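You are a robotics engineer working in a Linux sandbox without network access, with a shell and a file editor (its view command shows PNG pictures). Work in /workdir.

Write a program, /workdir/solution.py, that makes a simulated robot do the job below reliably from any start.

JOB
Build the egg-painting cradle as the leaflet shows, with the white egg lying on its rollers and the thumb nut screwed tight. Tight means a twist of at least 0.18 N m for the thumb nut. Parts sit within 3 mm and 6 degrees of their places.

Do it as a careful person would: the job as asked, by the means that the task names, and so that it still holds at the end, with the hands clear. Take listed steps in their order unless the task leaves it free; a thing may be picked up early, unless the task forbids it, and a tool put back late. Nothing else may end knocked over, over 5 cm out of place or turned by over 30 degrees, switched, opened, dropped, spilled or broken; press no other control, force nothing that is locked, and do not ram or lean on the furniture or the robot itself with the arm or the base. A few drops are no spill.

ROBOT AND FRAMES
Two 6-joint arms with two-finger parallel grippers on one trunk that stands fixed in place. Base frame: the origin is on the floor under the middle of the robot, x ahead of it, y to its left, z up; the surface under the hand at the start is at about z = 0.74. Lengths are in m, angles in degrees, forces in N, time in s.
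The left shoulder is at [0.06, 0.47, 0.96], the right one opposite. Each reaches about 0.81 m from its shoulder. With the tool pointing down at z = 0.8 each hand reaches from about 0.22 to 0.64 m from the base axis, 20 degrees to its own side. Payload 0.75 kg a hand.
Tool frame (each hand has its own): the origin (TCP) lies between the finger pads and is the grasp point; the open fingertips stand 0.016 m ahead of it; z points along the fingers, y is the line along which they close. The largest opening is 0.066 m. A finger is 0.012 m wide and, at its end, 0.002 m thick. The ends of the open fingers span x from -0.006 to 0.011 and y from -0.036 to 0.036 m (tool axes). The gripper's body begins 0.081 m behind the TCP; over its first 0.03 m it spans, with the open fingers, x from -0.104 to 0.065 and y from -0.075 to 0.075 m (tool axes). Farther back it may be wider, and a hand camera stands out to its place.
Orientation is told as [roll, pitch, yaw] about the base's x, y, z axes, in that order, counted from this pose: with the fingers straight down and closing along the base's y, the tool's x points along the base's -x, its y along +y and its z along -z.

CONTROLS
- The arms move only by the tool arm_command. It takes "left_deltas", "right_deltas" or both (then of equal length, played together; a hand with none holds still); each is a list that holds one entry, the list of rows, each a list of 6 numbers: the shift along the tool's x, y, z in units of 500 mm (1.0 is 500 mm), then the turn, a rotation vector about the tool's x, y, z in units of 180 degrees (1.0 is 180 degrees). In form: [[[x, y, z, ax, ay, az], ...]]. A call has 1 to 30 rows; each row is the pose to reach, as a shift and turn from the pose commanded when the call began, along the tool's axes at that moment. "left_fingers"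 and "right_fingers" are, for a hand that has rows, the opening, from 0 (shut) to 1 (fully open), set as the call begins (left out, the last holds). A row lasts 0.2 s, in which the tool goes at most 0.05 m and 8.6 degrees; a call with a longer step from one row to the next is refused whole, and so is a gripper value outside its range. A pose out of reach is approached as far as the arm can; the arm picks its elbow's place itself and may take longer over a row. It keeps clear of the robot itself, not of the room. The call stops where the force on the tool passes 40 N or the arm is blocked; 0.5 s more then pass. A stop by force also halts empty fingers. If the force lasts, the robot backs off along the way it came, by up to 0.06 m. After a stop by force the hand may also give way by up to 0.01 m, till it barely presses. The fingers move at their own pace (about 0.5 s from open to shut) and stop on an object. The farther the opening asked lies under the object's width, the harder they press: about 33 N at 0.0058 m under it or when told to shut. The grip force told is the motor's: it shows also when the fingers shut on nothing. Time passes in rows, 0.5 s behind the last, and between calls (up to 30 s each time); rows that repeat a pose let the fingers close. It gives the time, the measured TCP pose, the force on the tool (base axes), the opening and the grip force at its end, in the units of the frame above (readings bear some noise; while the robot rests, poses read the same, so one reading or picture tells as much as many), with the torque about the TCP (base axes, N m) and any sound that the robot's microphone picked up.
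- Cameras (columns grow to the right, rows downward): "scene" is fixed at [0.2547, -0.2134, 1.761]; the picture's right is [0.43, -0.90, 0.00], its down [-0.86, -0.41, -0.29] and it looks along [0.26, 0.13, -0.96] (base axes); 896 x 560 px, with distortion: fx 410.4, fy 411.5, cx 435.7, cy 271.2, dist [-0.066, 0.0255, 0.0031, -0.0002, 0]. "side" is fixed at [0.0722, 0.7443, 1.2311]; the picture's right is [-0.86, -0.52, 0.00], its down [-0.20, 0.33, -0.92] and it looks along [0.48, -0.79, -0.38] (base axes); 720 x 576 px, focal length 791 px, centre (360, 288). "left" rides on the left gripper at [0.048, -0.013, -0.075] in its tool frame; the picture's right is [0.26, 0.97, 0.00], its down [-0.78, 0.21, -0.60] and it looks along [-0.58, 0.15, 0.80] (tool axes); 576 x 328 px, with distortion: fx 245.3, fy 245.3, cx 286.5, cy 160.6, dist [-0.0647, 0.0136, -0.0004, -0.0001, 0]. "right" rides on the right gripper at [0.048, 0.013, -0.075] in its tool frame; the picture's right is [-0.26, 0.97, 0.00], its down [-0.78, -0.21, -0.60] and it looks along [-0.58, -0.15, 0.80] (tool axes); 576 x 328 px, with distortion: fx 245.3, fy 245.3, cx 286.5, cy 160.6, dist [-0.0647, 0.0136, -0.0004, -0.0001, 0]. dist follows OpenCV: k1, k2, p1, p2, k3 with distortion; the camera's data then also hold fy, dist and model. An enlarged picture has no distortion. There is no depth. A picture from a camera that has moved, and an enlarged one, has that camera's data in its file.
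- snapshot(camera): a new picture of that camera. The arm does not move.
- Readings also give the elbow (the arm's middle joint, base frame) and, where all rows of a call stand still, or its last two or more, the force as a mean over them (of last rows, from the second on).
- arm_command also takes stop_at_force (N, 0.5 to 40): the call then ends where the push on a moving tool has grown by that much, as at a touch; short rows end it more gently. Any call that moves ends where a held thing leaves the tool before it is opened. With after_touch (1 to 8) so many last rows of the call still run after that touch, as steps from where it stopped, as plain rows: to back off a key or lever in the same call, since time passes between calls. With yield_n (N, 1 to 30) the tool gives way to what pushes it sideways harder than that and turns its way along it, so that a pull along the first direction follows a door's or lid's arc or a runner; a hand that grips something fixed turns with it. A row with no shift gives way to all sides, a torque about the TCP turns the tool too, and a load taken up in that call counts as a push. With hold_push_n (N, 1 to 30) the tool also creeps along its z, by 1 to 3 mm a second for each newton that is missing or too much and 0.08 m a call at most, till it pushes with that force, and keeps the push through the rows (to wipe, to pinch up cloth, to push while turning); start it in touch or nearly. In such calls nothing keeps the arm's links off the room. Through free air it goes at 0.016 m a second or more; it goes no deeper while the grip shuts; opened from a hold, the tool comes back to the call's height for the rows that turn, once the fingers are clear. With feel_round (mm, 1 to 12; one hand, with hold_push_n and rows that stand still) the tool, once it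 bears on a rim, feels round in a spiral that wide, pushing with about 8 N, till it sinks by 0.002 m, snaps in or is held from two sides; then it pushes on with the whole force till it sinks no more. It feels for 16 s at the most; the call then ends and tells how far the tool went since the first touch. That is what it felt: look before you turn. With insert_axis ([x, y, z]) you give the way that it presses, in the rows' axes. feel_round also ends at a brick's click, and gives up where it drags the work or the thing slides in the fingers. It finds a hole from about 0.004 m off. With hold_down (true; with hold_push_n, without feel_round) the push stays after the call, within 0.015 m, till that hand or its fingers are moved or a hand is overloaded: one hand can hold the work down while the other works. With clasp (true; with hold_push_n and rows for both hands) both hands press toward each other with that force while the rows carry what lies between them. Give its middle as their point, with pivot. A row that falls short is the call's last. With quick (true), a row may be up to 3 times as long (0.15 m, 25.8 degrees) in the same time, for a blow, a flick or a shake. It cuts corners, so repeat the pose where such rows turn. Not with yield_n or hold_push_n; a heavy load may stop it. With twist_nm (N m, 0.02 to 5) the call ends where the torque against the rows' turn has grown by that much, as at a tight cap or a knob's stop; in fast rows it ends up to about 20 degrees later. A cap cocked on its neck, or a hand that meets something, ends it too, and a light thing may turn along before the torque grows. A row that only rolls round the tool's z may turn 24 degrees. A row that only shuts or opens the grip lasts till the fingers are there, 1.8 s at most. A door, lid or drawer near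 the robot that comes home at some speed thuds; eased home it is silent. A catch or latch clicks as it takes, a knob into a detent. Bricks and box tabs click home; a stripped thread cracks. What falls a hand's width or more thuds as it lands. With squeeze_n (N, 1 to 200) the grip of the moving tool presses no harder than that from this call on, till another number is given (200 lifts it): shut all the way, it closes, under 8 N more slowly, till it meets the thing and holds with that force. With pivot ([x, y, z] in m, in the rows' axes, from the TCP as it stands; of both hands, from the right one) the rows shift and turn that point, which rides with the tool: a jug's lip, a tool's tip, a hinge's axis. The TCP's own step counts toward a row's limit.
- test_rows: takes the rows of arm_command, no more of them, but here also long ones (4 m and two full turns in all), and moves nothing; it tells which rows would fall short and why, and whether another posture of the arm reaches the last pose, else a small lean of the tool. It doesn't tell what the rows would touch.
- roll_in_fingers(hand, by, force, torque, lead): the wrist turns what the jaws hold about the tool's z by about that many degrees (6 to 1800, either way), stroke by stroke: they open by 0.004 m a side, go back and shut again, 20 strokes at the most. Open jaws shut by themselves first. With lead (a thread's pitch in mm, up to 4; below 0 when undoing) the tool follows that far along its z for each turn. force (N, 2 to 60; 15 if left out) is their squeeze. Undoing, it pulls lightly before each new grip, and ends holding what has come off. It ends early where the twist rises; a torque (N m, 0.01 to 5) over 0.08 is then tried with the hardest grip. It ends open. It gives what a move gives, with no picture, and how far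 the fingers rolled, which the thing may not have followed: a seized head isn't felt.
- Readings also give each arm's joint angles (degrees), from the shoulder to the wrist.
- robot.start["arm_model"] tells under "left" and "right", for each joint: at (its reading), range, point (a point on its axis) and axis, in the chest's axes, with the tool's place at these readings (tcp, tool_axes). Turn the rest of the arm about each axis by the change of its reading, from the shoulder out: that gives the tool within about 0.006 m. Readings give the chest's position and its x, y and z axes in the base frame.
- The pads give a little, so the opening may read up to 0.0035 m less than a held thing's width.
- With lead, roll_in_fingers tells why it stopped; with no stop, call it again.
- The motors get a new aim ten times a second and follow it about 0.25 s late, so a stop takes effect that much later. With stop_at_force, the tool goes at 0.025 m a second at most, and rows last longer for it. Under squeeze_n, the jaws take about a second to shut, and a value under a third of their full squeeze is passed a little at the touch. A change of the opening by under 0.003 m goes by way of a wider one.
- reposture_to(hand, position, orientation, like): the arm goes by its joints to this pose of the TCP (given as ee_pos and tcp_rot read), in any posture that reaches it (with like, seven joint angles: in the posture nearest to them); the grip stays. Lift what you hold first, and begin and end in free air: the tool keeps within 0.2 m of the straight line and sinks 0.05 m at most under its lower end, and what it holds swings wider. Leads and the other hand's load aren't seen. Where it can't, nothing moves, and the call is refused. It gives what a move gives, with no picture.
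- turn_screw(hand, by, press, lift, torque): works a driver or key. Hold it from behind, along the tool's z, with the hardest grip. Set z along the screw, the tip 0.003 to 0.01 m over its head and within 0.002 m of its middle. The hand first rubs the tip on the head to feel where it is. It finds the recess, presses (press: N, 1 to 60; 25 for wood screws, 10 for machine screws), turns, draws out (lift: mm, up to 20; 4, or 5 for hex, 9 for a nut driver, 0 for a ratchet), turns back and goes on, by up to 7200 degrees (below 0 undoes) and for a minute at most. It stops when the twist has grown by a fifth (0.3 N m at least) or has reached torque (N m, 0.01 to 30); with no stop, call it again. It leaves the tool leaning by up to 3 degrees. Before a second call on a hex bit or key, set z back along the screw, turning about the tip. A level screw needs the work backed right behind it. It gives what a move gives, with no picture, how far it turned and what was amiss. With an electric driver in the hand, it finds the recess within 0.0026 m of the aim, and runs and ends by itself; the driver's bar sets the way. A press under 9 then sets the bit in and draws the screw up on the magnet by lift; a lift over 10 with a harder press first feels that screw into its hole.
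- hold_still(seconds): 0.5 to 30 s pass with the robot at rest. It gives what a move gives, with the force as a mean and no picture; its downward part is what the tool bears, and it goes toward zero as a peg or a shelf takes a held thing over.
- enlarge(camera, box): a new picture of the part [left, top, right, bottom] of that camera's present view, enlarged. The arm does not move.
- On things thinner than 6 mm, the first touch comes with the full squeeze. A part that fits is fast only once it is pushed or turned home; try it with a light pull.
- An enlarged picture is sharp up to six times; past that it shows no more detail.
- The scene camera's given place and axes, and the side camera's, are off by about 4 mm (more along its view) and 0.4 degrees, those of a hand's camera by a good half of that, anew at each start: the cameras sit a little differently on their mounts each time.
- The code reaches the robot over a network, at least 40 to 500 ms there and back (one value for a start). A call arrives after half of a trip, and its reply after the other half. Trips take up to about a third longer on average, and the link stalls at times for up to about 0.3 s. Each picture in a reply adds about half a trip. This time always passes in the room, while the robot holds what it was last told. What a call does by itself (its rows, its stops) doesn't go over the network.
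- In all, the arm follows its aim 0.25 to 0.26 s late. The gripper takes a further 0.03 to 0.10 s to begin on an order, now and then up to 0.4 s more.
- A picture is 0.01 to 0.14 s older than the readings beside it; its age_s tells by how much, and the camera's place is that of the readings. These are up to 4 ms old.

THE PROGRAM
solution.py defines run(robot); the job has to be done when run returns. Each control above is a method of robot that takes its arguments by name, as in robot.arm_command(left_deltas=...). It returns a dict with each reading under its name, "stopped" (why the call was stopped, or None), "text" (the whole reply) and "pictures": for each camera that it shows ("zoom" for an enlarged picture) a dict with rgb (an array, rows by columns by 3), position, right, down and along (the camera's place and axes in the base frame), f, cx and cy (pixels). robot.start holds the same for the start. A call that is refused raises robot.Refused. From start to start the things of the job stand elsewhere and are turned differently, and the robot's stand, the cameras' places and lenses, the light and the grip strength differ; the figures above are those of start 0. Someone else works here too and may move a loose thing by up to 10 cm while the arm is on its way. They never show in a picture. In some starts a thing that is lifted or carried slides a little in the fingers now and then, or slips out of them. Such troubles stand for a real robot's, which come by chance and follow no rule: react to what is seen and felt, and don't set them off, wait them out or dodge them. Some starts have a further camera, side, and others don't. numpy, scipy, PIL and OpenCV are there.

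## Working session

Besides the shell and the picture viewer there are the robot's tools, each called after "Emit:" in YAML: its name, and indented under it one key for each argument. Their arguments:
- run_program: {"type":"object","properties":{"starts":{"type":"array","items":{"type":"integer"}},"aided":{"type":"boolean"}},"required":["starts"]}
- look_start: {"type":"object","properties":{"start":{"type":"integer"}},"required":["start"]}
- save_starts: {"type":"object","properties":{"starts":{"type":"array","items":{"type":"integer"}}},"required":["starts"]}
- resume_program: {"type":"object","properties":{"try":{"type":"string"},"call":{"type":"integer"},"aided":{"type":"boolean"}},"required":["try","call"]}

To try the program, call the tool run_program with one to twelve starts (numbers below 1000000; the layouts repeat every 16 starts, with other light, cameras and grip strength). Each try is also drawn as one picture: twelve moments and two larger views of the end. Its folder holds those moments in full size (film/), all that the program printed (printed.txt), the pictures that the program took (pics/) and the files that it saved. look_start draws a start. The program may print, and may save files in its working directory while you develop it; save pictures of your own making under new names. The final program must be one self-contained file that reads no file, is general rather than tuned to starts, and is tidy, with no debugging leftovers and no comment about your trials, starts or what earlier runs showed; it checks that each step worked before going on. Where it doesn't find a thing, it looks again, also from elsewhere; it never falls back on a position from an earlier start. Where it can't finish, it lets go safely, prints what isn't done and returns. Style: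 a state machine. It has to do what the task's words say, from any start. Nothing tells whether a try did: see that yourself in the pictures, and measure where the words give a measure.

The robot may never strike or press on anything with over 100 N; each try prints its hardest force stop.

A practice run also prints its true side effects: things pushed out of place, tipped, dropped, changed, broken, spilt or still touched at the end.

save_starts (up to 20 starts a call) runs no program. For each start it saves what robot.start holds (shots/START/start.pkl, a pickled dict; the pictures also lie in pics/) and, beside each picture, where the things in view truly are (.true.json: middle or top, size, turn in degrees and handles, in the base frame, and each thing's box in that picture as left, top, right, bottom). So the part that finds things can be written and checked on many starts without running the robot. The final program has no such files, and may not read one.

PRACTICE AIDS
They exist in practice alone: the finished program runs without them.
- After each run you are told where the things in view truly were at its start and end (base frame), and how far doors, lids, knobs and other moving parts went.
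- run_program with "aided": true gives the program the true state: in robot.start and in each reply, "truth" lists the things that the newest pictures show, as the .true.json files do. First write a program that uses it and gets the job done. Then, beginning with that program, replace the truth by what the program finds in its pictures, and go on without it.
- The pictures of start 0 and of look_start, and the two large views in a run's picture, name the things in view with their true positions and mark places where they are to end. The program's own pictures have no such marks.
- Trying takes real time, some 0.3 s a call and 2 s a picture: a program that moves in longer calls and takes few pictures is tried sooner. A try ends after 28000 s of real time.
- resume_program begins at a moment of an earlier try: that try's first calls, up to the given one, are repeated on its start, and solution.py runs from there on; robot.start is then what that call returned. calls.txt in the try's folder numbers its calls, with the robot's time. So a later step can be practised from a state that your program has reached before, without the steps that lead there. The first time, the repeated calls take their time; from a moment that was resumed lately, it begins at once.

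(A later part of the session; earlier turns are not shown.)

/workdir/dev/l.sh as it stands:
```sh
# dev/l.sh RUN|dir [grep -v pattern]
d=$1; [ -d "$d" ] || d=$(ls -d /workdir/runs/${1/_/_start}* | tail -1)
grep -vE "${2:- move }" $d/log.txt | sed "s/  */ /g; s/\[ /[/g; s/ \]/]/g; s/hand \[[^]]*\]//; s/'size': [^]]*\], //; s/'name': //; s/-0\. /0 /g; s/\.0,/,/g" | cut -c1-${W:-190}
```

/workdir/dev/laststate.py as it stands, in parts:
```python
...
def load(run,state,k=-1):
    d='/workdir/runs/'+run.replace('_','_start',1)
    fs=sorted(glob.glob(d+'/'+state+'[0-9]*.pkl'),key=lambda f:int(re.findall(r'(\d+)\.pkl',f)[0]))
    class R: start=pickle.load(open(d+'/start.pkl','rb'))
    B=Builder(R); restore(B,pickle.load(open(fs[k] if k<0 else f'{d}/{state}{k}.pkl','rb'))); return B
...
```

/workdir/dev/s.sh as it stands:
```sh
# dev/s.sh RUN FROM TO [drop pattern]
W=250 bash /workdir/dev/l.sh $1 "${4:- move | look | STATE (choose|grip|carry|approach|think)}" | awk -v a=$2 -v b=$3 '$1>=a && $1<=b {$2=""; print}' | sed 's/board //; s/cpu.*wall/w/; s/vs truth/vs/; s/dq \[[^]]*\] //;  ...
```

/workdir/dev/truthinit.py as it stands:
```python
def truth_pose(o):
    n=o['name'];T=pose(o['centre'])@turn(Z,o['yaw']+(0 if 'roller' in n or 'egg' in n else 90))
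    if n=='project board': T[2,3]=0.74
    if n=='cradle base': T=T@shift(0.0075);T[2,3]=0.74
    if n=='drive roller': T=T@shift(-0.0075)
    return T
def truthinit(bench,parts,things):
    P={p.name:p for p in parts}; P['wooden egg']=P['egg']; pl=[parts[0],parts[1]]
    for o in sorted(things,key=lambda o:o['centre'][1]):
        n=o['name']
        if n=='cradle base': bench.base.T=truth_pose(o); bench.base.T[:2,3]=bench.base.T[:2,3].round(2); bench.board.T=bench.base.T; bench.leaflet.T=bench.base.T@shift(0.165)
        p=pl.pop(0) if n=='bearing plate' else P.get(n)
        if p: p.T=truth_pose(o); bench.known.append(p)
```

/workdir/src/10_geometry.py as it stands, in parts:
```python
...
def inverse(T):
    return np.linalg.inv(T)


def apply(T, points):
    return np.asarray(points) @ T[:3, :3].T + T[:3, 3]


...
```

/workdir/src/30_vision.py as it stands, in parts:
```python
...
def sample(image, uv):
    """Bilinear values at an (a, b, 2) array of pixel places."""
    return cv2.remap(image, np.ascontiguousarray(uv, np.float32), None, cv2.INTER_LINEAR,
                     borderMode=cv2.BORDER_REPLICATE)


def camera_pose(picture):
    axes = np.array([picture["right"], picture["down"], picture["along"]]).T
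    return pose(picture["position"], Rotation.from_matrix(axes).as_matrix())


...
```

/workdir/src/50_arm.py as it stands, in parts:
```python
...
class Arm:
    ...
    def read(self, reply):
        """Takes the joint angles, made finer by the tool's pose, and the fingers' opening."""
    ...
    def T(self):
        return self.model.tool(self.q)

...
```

Emit:
run_program:
  starts: [172,161,162,163,164,166,168,170]
  aided: true

```text
start 172: the program ran to its end; ended at 1910 s after 862 calls; force stops 0; side effects: none; picture: runs/041_start172/film.png
truly, at the start (base frame, m): bearing plate middle [0.64, 0.195, 0.777], turned -90.0 degrees; bearing plate middle [0.64, 0.135, 0.777], turned -90.0 degrees; plain roller middle [0.438, -0.253, 0.751], turned 169.0 degrees; drive roller middle [0.54, -0.35, 0.751], turned 20.0 degrees; wooden egg middle [0.318, 0.038, 0.762], turned -46.0 degrees; pen guide middle [0.535, -0.18, 0.751], turned -90.0 degrees; thumb nut middle [0.486, -0.128, 0.753], turned 135.0 degrees; cradle base middle [0.583, -0.02, 0.815], turned -90.0 degrees; project board middle [0.59, -0.02, 0.754], turned -90.0 degrees
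truly, at the end (base frame, m): bearing plate middle [0.574, 0.031, 0.784], turned 91.0 degrees; bearing plate middle [0.576, -0.069, 0.784], turned -89.0 degrees; plain roller middle [0.592, -0.018, 0.804], turned 91.0 degrees; drive roller middle [0.558, -0.027, 0.804], turned -89.0 degrees; wooden egg middle [0.575, -0.018, 0.83], turned -89.0 degrees; pen guide middle [0.612, -0.019, 0.871], turned 91.0 degrees; thumb nut middle [0.69, -0.001, 0.753], turned 39.0 degrees; egg-shaped soap middle [0.52, 0.64, 0.749], turned -170.0 degrees
right plate: DROP
left plate: DROP
left plate: DROP
drive roller: DROP
pen guide: DROP
thumb nut: DROP
thumb nut: no hand can get at it
thumb nut: no hand can get at it
thumb nut: no hand can get at it
thumb nut: no hand can get at it
thumb nut: no hand can get at it
Not done: the thumb nut isn't in its place; the thumb nut isn't tight

start 161: the program ran to its end; ended at 1848 s after 992 calls; force stops 0; side effects: none; picture: runs/041_start161/film.png
truly, at the start (base frame, m): bearing plate middle [0.59, 0.245, 0.777], turned -90.0 degrees; bearing plate middle [0.59, 0.185, 0.777], turned -90.0 degrees; plain roller middle [0.539, -0.289, 0.751], turned 8.0 degrees; drive roller middle [0.395, -0.244, 0.751], turned -40.0 degrees; wooden egg middle [0.594, 0.356, 0.762], turned -59.0 degrees; pen guide middle [0.485, -0.13, 0.751], turned -90.0 degrees; thumb nut middle [0.358, 0.039, 0.747], turned -27.0 degrees; cradle base middle [0.532, 0.03, 0.815], turned -90.0 degrees; project board middle [0.54, 0.03, 0.754], turned -90.0 degrees
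truly, at the end (base frame, m): bearing plate middle [0.532, 0.085, 0.784], turned -94.0 degrees; bearing plate middle [0.524, -0.014, 0.784], turned 86.0 degrees; plain roller middle [0.545, 0.033, 0.804], turned 86.0 degrees; drive roller middle [0.51, 0.028, 0.804], turned -94.0 degrees; wooden egg middle [0.528, 0.034, 0.83], turned -95.0 degrees; pen guide middle [0.565, 0.032, 0.871], turned -94.0 degrees; thumb nut middle [0.575, 0.032, 0.889], turned -174.0 degrees; egg-shaped soap middle [0.47, 0.69, 0.749], turned -170.0 degrees
right plate: DROP
right plate: DROP
right plate: the fingers missed it
left plate: DROP
plain roller: DROP
egg: DROP
pen guide: DROP
thumb nut: DROP
Not done: the thumb nut isn't tight

start 162: the program ran to its end; ended at 1355 s after 685 calls; force stops 0; side effects: none; picture: runs/041_start162/film.png
truly, at the start (base frame, m): bearing plate middle [0.54, 0.245, 0.777], turned -90.0 degrees; bearing plate middle [0.54, 0.185, 0.777], turned -90.0 degrees; plain roller middle [0.467, -0.272, 0.751], turned -169.0 degrees; drive roller middle [0.523, -0.168, 0.763], turned -90.0 degrees; wooden egg middle [0.498, 0.307, 0.768], turned -178.0 degrees; pen guide middle [0.435, -0.13, 0.751], turned -90.0 degrees; thumb nut middle [0.376, -0.184, 0.753], turned -122.0 degrees; cradle base middle [0.482, 0.03, 0.815], turned -90.0 degrees; project board middle [0.49, 0.03, 0.754], turned -90.0 degrees
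truly, at the end (base frame, m): bearing plate middle [0.474, 0.081, 0.784], turned -90.0 degrees; bearing plate middle [0.474, -0.019, 0.784], turned 90.0 degrees; plain roller middle [0.491, 0.03, 0.804], turned -90.0 degrees; drive roller middle [0.181, -0.084, 0.751], turned -81.0 degrees; wooden egg middle [0.497, 0.307, 0.768], turned -178.0 degrees; pen guide middle [0.438, -0.135, 0.751], turned -77.0 degrees; thumb nut middle [0.376, -0.184, 0.753], turned -122.0 degrees; egg-shaped soap middle [0.42, 0.69, 0.749], turned -170.0 degrees
right plate: DROP
left plate: DROP
left plate: DROP
drive roller: DROP
drive roller: it isn't to be found
drive roller: it isn't to be found
drive roller: it isn't to be found
drive roller: it isn't to be found
drive roller: it isn't to be found
drive roller: it isn't to be found
drive roller: it isn't to be found
drive roller: it isn't to be found
drive roller: it isn't to be found
Not done: the drive roller isn't in its place; the egg isn't in its place; the pen guide isn't in its place; the thumb nut isn't in its place; the thumb nut isn't tight

start 163: the program ran to its end; ended at 1584 s after 822 calls; force stops 0; side effects: none; picture: runs/041_start163/film.png
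truly, at the start (base frame, m): bearing plate middle [0.54, 0.245, 0.777], turned -90.0 degrees; bearing plate middle [0.54, 0.185, 0.777], turned -90.0 degrees; plain roller middle [0.575, -0.16, 0.763], turned -90.0 degrees; drive roller middle [0.467, -0.233, 0.757], turned 145.0 degrees; wooden egg middle [0.454, 0.27, 0.768], turned 32.0 degrees; pen guide middle [0.435, -0.13, 0.751], turned -90.0 degrees; thumb nut middle [0.266, -0.231, 0.747], turned 168.0 degrees; cradle base middle [0.482, 0.03, 0.815], turned -90.0 degrees; project board middle [0.49, 0.03, 0.754], turned -90.0 degrees
truly, at the end (base frame, m): bearing plate middle [0.477, 0.081, 0.784], turned 90.0 degrees; bearing plate middle [0.478, -0.018, 0.784], turned -89.0 degrees; plain roller middle [0.494, 0.032, 0.804], turned -89.0 degrees; drive roller middle [0.46, 0.025, 0.804], turned -89.0 degrees; wooden egg middle [0.477, 0.032, 0.83], turned -89.0 degrees; pen guide middle [0.515, 0.032, 0.871], turned -90.0 degrees; thumb nut middle [0.525, 0.032, 0.889], turned -63.0 degrees; egg-shaped soap middle [0.42, 0.69, 0.749], turned -170.0 degrees
right plate: DROP
left plate: DROP
left plate: DROP
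plain roller: DROP
drive roller: DROP
egg: DROP
pen guide: DROP
thumb nut: DROP
Not done: the thumb nut isn't tight

start 164: the program ran to its end; ended at 2143 s after 1170 calls; force stops 0; side effects: none; picture: runs/041_start164/film.png
truly, at the start (base frame, m): bearing plate middle [0.59, 0.245, 0.777], turned -90.0 degrees; bearing plate middle [0.59, 0.185, 0.777], turned -90.0 degrees; plain roller middle [0.625, -0.16, 0.763], turned -90.0 degrees; drive roller middle [0.527, -0.244, 0.757], turned 98.0 degrees; wooden egg middle [0.42, 0.337, 0.762], turned -44.0 degrees; pen guide middle [0.485, -0.13, 0.751], turned -90.0 degrees; thumb nut middle [0.425, -0.294, 0.747], turned 1.0 degrees; cradle base middle [0.533, 0.03, 0.815], turned -90.0 degrees; project board middle [0.54, 0.03, 0.754], turned -90.0 degrees
truly, at the end (base frame, m): bearing plate middle [0.544, 0.08, 0.784], turned -93.0 degrees; bearing plate middle [0.538, -0.02, 0.784], turned -94.0 degrees; plain roller middle [0.558, 0.03, 0.804], turned -94.0 degrees; drive roller middle [0.523, 0.024, 0.804], turned -94.0 degrees; wooden egg middle [0.541, 0.03, 0.83], turned -96.0 degrees; pen guide middle [0.578, 0.028, 0.871], turned -93.0 degrees; thumb nut middle [0.574, 0.035, 0.889], turned -172.0 degrees; egg-shaped soap middle [0.47, 0.69, 0.749], turned -170.0 degrees
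right plate: DROP
right plate: DROP
left plate: DROP
plain roller: DROP
drive roller: DROP
pen guide: the base isn't where it was
pen guide: DROP
thumb nut: DROP
thumb nut: DROP
thumb nut: it isn't where it was
thumb nut: it isn't where it was
thumb nut: it isn't where it was
thumb nut: no hand can get at it
thumb nut: it isn't where it was
thumb nut: it isn't where it was
Not done: the thumb nut isn't in its place; the thumb nut isn't tight

start 166: the program ran to its end; ended at 1984 s after 951 calls; force stops 0; side effects: none; picture: runs/041_start166/film.png
truly, at the start (base frame, m): bearing plate middle [0.54, 0.145, 0.777], turned -90.0 degrees; bearing plate middle [0.54, 0.085, 0.777], turned -90.0 degrees; plain roller middle [0.575, -0.26, 0.763], turned -90.0 degrees; drive roller middle [0.523, -0.268, 0.763], turned -90.0 degrees; wooden egg middle [0.373, 0.042, 0.768], turned 85.0 degrees; pen guide middle [0.435, -0.23, 0.751], turned -90.0 degrees; thumb nut middle [0.402, -0.364, 0.747], turned 32.0 degrees; egg-shaped soap middle [0.42, 0.59, 0.749], turned -170.0 degrees; cradle base middle [0.482, -0.07, 0.815], turned -90.0 degrees; project board middle [0.49, -0.07, 0.754], turned -90.0 degrees
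truly, at the end (base frame, m): bearing plate middle [0.476, -0.022, 0.784], turned -89.0 degrees; bearing plate middle [0.478, -0.121, 0.784], turned 91.0 degrees; plain roller middle [0.494, -0.071, 0.804], turned 91.0 degrees; drive roller middle [0.46, -0.079, 0.804], turned -89.0 degrees; wooden egg middle [0.477, -0.071, 0.83], turned -89.0 degrees; pen guide middle [0.514, -0.071, 0.871], turned -89.0 degrees; thumb nut middle [0.524, -0.071, 0.889], turned 137.0 degrees; egg-shaped soap middle [0.42, 0.59, 0.749], turned -170.0 degrees
right plate: DROP
right plate: DROP
right plate: the left arm stopped: stopped in row 7 (left hand): the held thing left the tool; the commanded pose is now the measured one
left plate: DROP
left plate: DROP
plain roller: DROP
egg: DROP
pen guide: DROP
thumb nut: DROP
thumb nut: it has slipped out
thumb nut: the right arm stopped: stopped in row 1 (right hand): the held thing left the tool; the commanded pose is now the measured one
thumb nut: DROP
Not done: the thumb nut isn't tight

start 168: the program ran to its end; ended at 1574 s after 818 calls; force stops 0; side effects: none; picture: runs/041_start168/film.png
truly, at the start (base frame, m): bearing plate middle [0.54, 0.195, 0.777], turned -90.0 degrees; bearing plate middle [0.54, 0.135, 0.777], turned -90.0 degrees; plain roller middle [0.575, -0.21, 0.763], turned -90.0 degrees; drive roller middle [0.523, -0.217, 0.763], turned -90.0 degrees; wooden egg middle [0.605, 0.252, 0.768], turned 163.0 degrees; pen guide middle [0.435, -0.18, 0.751], turned -90.0 degrees; thumb nut middle [0.625, -0.344, 0.747], turned -176.0 degrees; cradle base middle [0.483, -0.02, 0.815], turned -90.0 degrees; project board middle [0.49, -0.02, 0.754], turned -90.0 degrees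; egg cradle leaflet middle [0.73, -0.099, 0.873], turned -92.0 degrees
truly, at the end (base frame, m): bearing plate middle [0.477, 0.03, 0.784], turned -90.0 degrees; bearing plate middle [0.478, -0.07, 0.784], turned -90.0 degrees; plain roller middle [0.495, -0.02, 0.804], turned -90.0 degrees; drive roller middle [0.46, -0.028, 0.804], turned -89.0 degrees; wooden egg middle [0.477, -0.02, 0.83], turned -90.0 degrees; pen guide middle [0.514, -0.019, 0.871], turned -90.0 degrees; thumb nut middle [0.524, -0.019, 0.889], turned -21.0 degrees; egg-shaped soap middle [0.42, 0.64, 0.749], turned -170.0 degrees
right plate: DROP
right plate: DROP
left plate: DROP
plain roller: DROP
plain roller: the fingers missed it
drive roller: DROP
egg: DROP
pen guide: DROP
thumb nut: DROP
Not done: the thumb nut isn't tight

start 170: the program ran to its end; ended at 1616 s after 816 calls; force stops 0; side effects: none; picture: runs/041_start170/film.png
truly, at the start (base frame, m): bearing plate middle [0.54, 0.245, 0.777], turned -90.0 degrees; bearing plate middle [0.54, 0.185, 0.777], turned -90.0 degrees; plain roller middle [0.575, -0.16, 0.763], turned -90.0 degrees; drive roller middle [0.469, -0.274, 0.753], turned 147.0 degrees; wooden egg middle [0.298, 0.094, 0.762], turned -8.0 degrees; pen guide middle [0.435, -0.13, 0.751], turned -90.0 degrees; thumb nut middle [0.316, -0.045, 0.747], turned 102.0 degrees; cradle base middle [0.482, 0.03, 0.815], turned -90.0 degrees; project board middle [0.49, 0.03, 0.754], turned -90.0 degrees
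truly, at the end (base frame, m): bearing plate middle [0.477, 0.077, 0.784], turned 90.0 degrees; bearing plate middle [0.478, -0.023, 0.784], turned -90.0 degrees; plain roller middle [0.495, 0.028, 0.804], turned -90.0 degrees; drive roller middle [0.46, 0.02, 0.804], turned -90.0 degrees; wooden egg middle [0.478, 0.027, 0.83], turned -89.0 degrees; pen guide middle [0.514, 0.027, 0.871], turned -90.0 degrees; thumb nut middle [0.524, 0.027, 0.889], turned 44.0 degrees; egg-shaped soap middle [0.42, 0.69, 0.749], turned -170.0 degrees
right plate: DROP
left plate: DROP
left plate: DROP
drive roller: DROP
egg: DROP
pen guide: DROP
thumb nut: DROP
thumb nut: DROP
Not done: the thumb nut isn't tight
```

```bash
cd /workdir
for s in 161 164; do echo == $s; awk '/STATE/{st=$4" "$5" "$6} / look /{ if (match($0,/base [0-9.]+ \[[^]]*\]/)) {t=substr($0,RSTART,RLENGTH); split(t,a,/[][]/); n=split(a[2],b," "); if (b[1]^2+b[2]^2+b[3]^2>3) print $1,st,t}} /TROUBLE/ && !/DROP/{print}' runs/041_start$s/log.txt | head -14; done; python3 - <<'E'
import cv2,glob,numpy as np
ims=[cv2.imread(f) for f in ['/workdir/start0/pics/000_side.png']]
import json
out=[]
for i in range(16):
    j=json.load(open(f'/workdir/shots/{i}/pics/000_scene.json')); print(i,np.round(j['position'],2),end='; ')
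fs=sorted(glob.glob('/workdir/runs/041_start162/film/*.png')); a=cv2.imread(fs[-1]); print(a.shape)
fs=sorted(glob.glob('/workdir/runs/041_start162/pics/*zoom.png'),key=lambda f:int(f.split('/')[-1].split('_')[0]))
b=[cv2.resize(cv2.imread(fs[k]),(700,400)) for k in (-1,-7)]
a=cv2.resize(a,None,fx=800/a.shape[0],fy=800/a.shape[0])[:,:1100]
cv2.imwrite('/tmp/m.png',np.hstack([a,np.vstack(b)]))
E
```

```text
== 161
151 346 TROUBLE the fingers missed it
800 lower pen guide base 0.85 [ 1.53  0.39 -0.81]
979 lower thumb nut base 0.40 [-0.54  1.61 -3.03]
== 164
685 1248 TROUBLE the base isn't where it was
777 enter pen guide base 0.78 [ 1.73  0.82 -0.87]
789 lower pen guide base 0.86 [ 1.83  0.57 -0.98]
1047 enter thumb nut base 0.87 [-0.59 -2.06  0.15]
1058 lower thumb nut base 0.74 [ 2.82 -1.6   0.95]
1071 release thumb nut base 0.16 [ 3.29  0.79 -4.06]
1077 release thumb nut base 0.73 [ 8.38 -0.14  0.62]
1077 1944 TROUBLE it isn't where it was
1096 1982 TROUBLE it isn't where it was
1114 2012 TROUBLE it isn't where it was
1135 2052 TROUBLE no hand can get at it
1151 2106 TROUBLE it isn't where it was
1169 2134 TROUBLE it isn't where it was
0 [ 0.25 -0.21  1.76]; 1 [ 0.06 -0.24  2.08]; 2 [ 0.3  -0.3   1.69]; 3 [0.23 0.31 1.75]; 4 [0.28 0.15 1.78]; 5 [ 0.71 -0.28  2.11]; 6 [0.25 0.14 1.7 ]; 7 [ 0.12 -0.27  2.05]; 8 [ 0.64 -0.06  1.77]; 9 [0.16 0.1  1.96]; 10 [ 0.14 -0.1   1.8 ]; 11 [ 0.27 -0.16  1.87]; 12 [0.19 0.48 1.94]; 13 [0.15 0.51 1.91]; 14 [-0.05  0.17  1.89]; 15 [0.07 0.34 1.87]; (400, 640, 3)
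```

View /tmp/m.png

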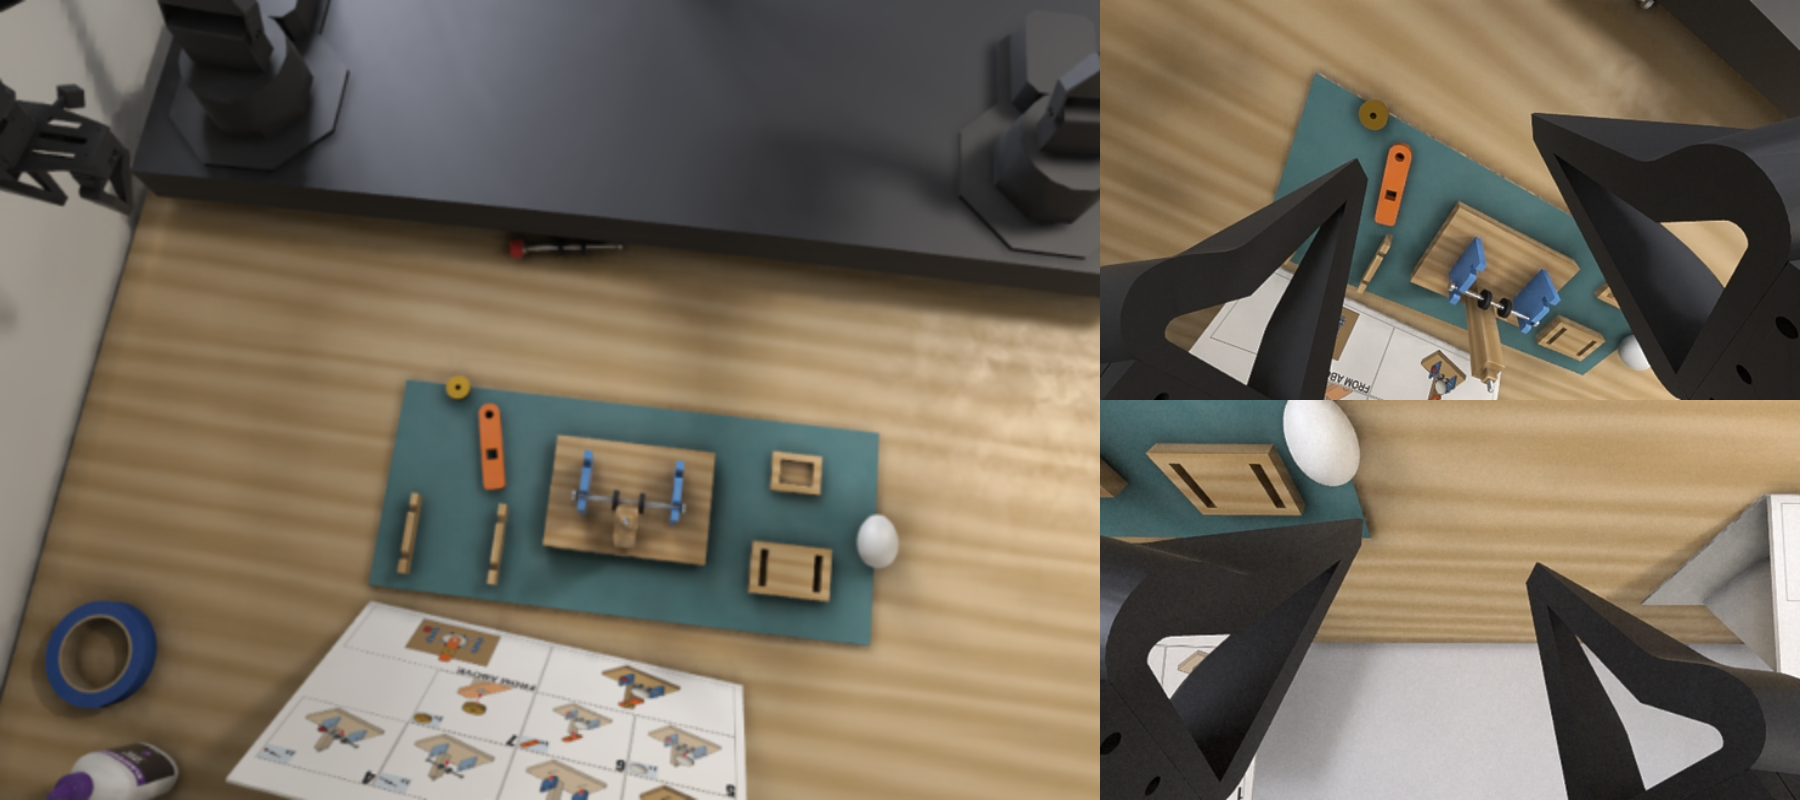

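```bash
cd /workdir && bash dev/s.sh 041_164 1010 1097 " look |STATE (choose|survey|recover|locate|grip|carry|think|approach)| found" | grep -v "^10[123]. move\|^108. move"; bash dev/s.sh 041_164 672 685 " move |STATE (choose|survey|recover|grip|carry|think)| found"
cat > /tmp/t.py <<'E'
exec(open('/workdir/dev/lib.py').read())
for i in (5,8,2,4,1,7,14,15):
    p=pickle.load(open(f'/workdir/shots/{i}/start.pkl','rb'))['pictures']['scene']; T=camera_pose(p); out=[]
    for z in (.74,.83):
      for y in (-.2,0,.2):
        xs=np.arange(.12,.24,.001); P=apply(inverse(T),np.c_[xs,0*xs+y,0*xs+z])
        uv=cv2.projectPoints(P,np.zeros(3),np.zeros(3),np.array([[p['f'],0,p['cx']-.5],[0,p.get('fy',p['f']),p['cy']-.5],[0,0,1]]),np.array(p['dist'],float))[0]
        c=sample(p['rgb'].astype(np.float32),uv)[:,0]; g=np.log(c[:,0]+12)-np.log(c[:,2]+12); out.append(round(xs[2+(g[4:]-g[:-4]).argmax()]*1e3))
    print(i,T[:3,3].round(2),out)
E
python3 /tmp/t.py
```

```text
1013 shut 25.2 33.0 err [0.9 -0.1 0.4]
1017 off [-215.1 -48.0 -110.1] 102.3 w 25.2 vs [14.4 -10.6 -3.2] -88
1026 off [-0.2 0.8 26.7] 1.7 w 25.2 vs [8.1 -9.9 0.6] 157
1027 STATE enter thumb nut w 2439
1034 off [0.4 -0.1 7.4] 0.5 w 25.2 vs [8.8 -9.9 0.3] 157
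1040 move right err [0.8 0.4 5.9] F [1.3, 1.5, 1.5] w 25.2
1041 move right err [0.1 -0.5 -1.0] F [6.4, 5.5, -1.2] w 25.2
1047 off [0.3 1.3 5.6] 0.8 w 25.2 vs [8.2 -9.4 0.5] 157
1048 move right err [0.3 -0.9 1.4] F [4.9, 3.7, -1.3] w 25.2
1049 move right err [-0.2 -0.5 0.0] F [-5.4, -3.7, -1.6] w 25.2
1050 move right err [2.5 0.2 4.1] F [-1.2, -0.7, -2.0] w 25.2
1050 STATE lower thumb nut w 2517
1051 move right err [1.6 -1.1 -0.1] F [-0.3, -1, -1.2] w 25.2
1052 move right err [3.1 -0.7 2.4] F [6, 3.7, 1.7] w 25.2
1058 off [0.2 0.3 0.3] 0.8 w 25.2 vs [8.8 -9.4 0.2] 158
1062 move right err [-4.0 6.3 4.4] F [1.6, 5.6, 0.2] w 13.3
1062 STATE release thumb nut w 2595
1063 move right err [1. 0.2 4.2] F [-0.5, -1, -0.4] w 13.3
1065 move right err [-1.8 0.6 -9.8] F [9.3, 13.3, 0.7] w 36.6
1077 TROUBLE it isn't where it was
1078 move right err [-0.0 1.0 -5.2] F [8.5, 13, 1.4] w 36.6
1079 move left err [-2.2 2.0 1.4] F [0.1, 0.4, 0.9] w 65.9
1096 TROUBLE it isn't where it was
1097 move left err [-3.3 1.0 -3.5] F [-1.6, 0.1, -1.3] w 65.9
676 look left 0.9 base 0.8 [-0.0 0 0.] egg 0.9 [-0.0 -0.2 -0.3 0.2 0. -0.0]
676 off [-0.1 -0.5 1.1] 0.3 w 52.2 vs [8.4 -10.3 0.4] 1
676 refit egg 0.93/0/830.4 0.63/180/830.8
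676 STATE locate pen guide w 1684
685 refit pen guide 0.78/0/751.4 0.58/180/755.7 0.53/180/751.4 0.54/48/749.1
685 look right 0.9 base 0.1 [-0.0 0.0 -0.0] pen guide 0.7 [0.1 0.1 -0.3 1.9 -0.2 -0.0]
685 TROUBLE the base isn't where it was
5 [ 0.71 -0.28  2.11] [176, 175, 178, 234, 209, 188]
8 [ 0.64 -0.06  1.77] [153, 124, 144, 196, 168, 215]
2 [ 0.3  -0.3   1.69] [227, 167, 177, 237, 180, 181]
4 [0.28 0.15 1.78] [176, 175, 181, 185, 184, 190]
1 [ 0.06 -0.24  2.08] [187, 186, 186, 178, 177, 177]
7 [ 0.12 -0.27  2.05] [169, 169, 170, 165, 165, 166]
14 [-0.05  0.17  1.89] [201, 201, 201, 182, 182, 182]
15 [0.07 0.34 1.87] [181, 182, 183, 173, 174, 174]
```

```bash
cd /workdir && ls && wc -l src/* && cat dev/b.sh && cat dev/build.py && ls runs 2>/dev/null | tail -5
```

```text
dev
pics
runs
shots
solution.py
src
start0
   19 src/00_head.py
  198 src/10_geometry.py
   97 src/20_shapes.py
  210 src/30_vision.py
  108 src/40_kinematics.py
  135 src/50_arm.py
  102 src/55_parts.py
   98 src/58_search.py
  179 src/60_bench.py
  227 src/70_planning.py
  490 src/80_builder.py
 1863 total
# sh dev/b.sh [RUNDIR STATE CALL]  (extra experiment code: EXP=file)
cd /workdir; echo > /tmp/resume.py; [ -n "$1" ] && echo "RESUME = ('$1', '$2', $3)" > /tmp/resume.py
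python3 dev/build.py dev/hooks.py dev/truthinit.py /tmp/resume.py $EXP
"""python3 dev/build.py [extra.py ...]: src + extras -> solution.py"""
import glob,sys
fs=sorted(glob.glob('/workdir/src/*.py'))+sys.argv[1:]
open('/workdir/solution.py','w').write('\n\n'.join(open(f).read() for f in fs))
041_start164
041_start166
041_start168
041_start170
041_start172
```

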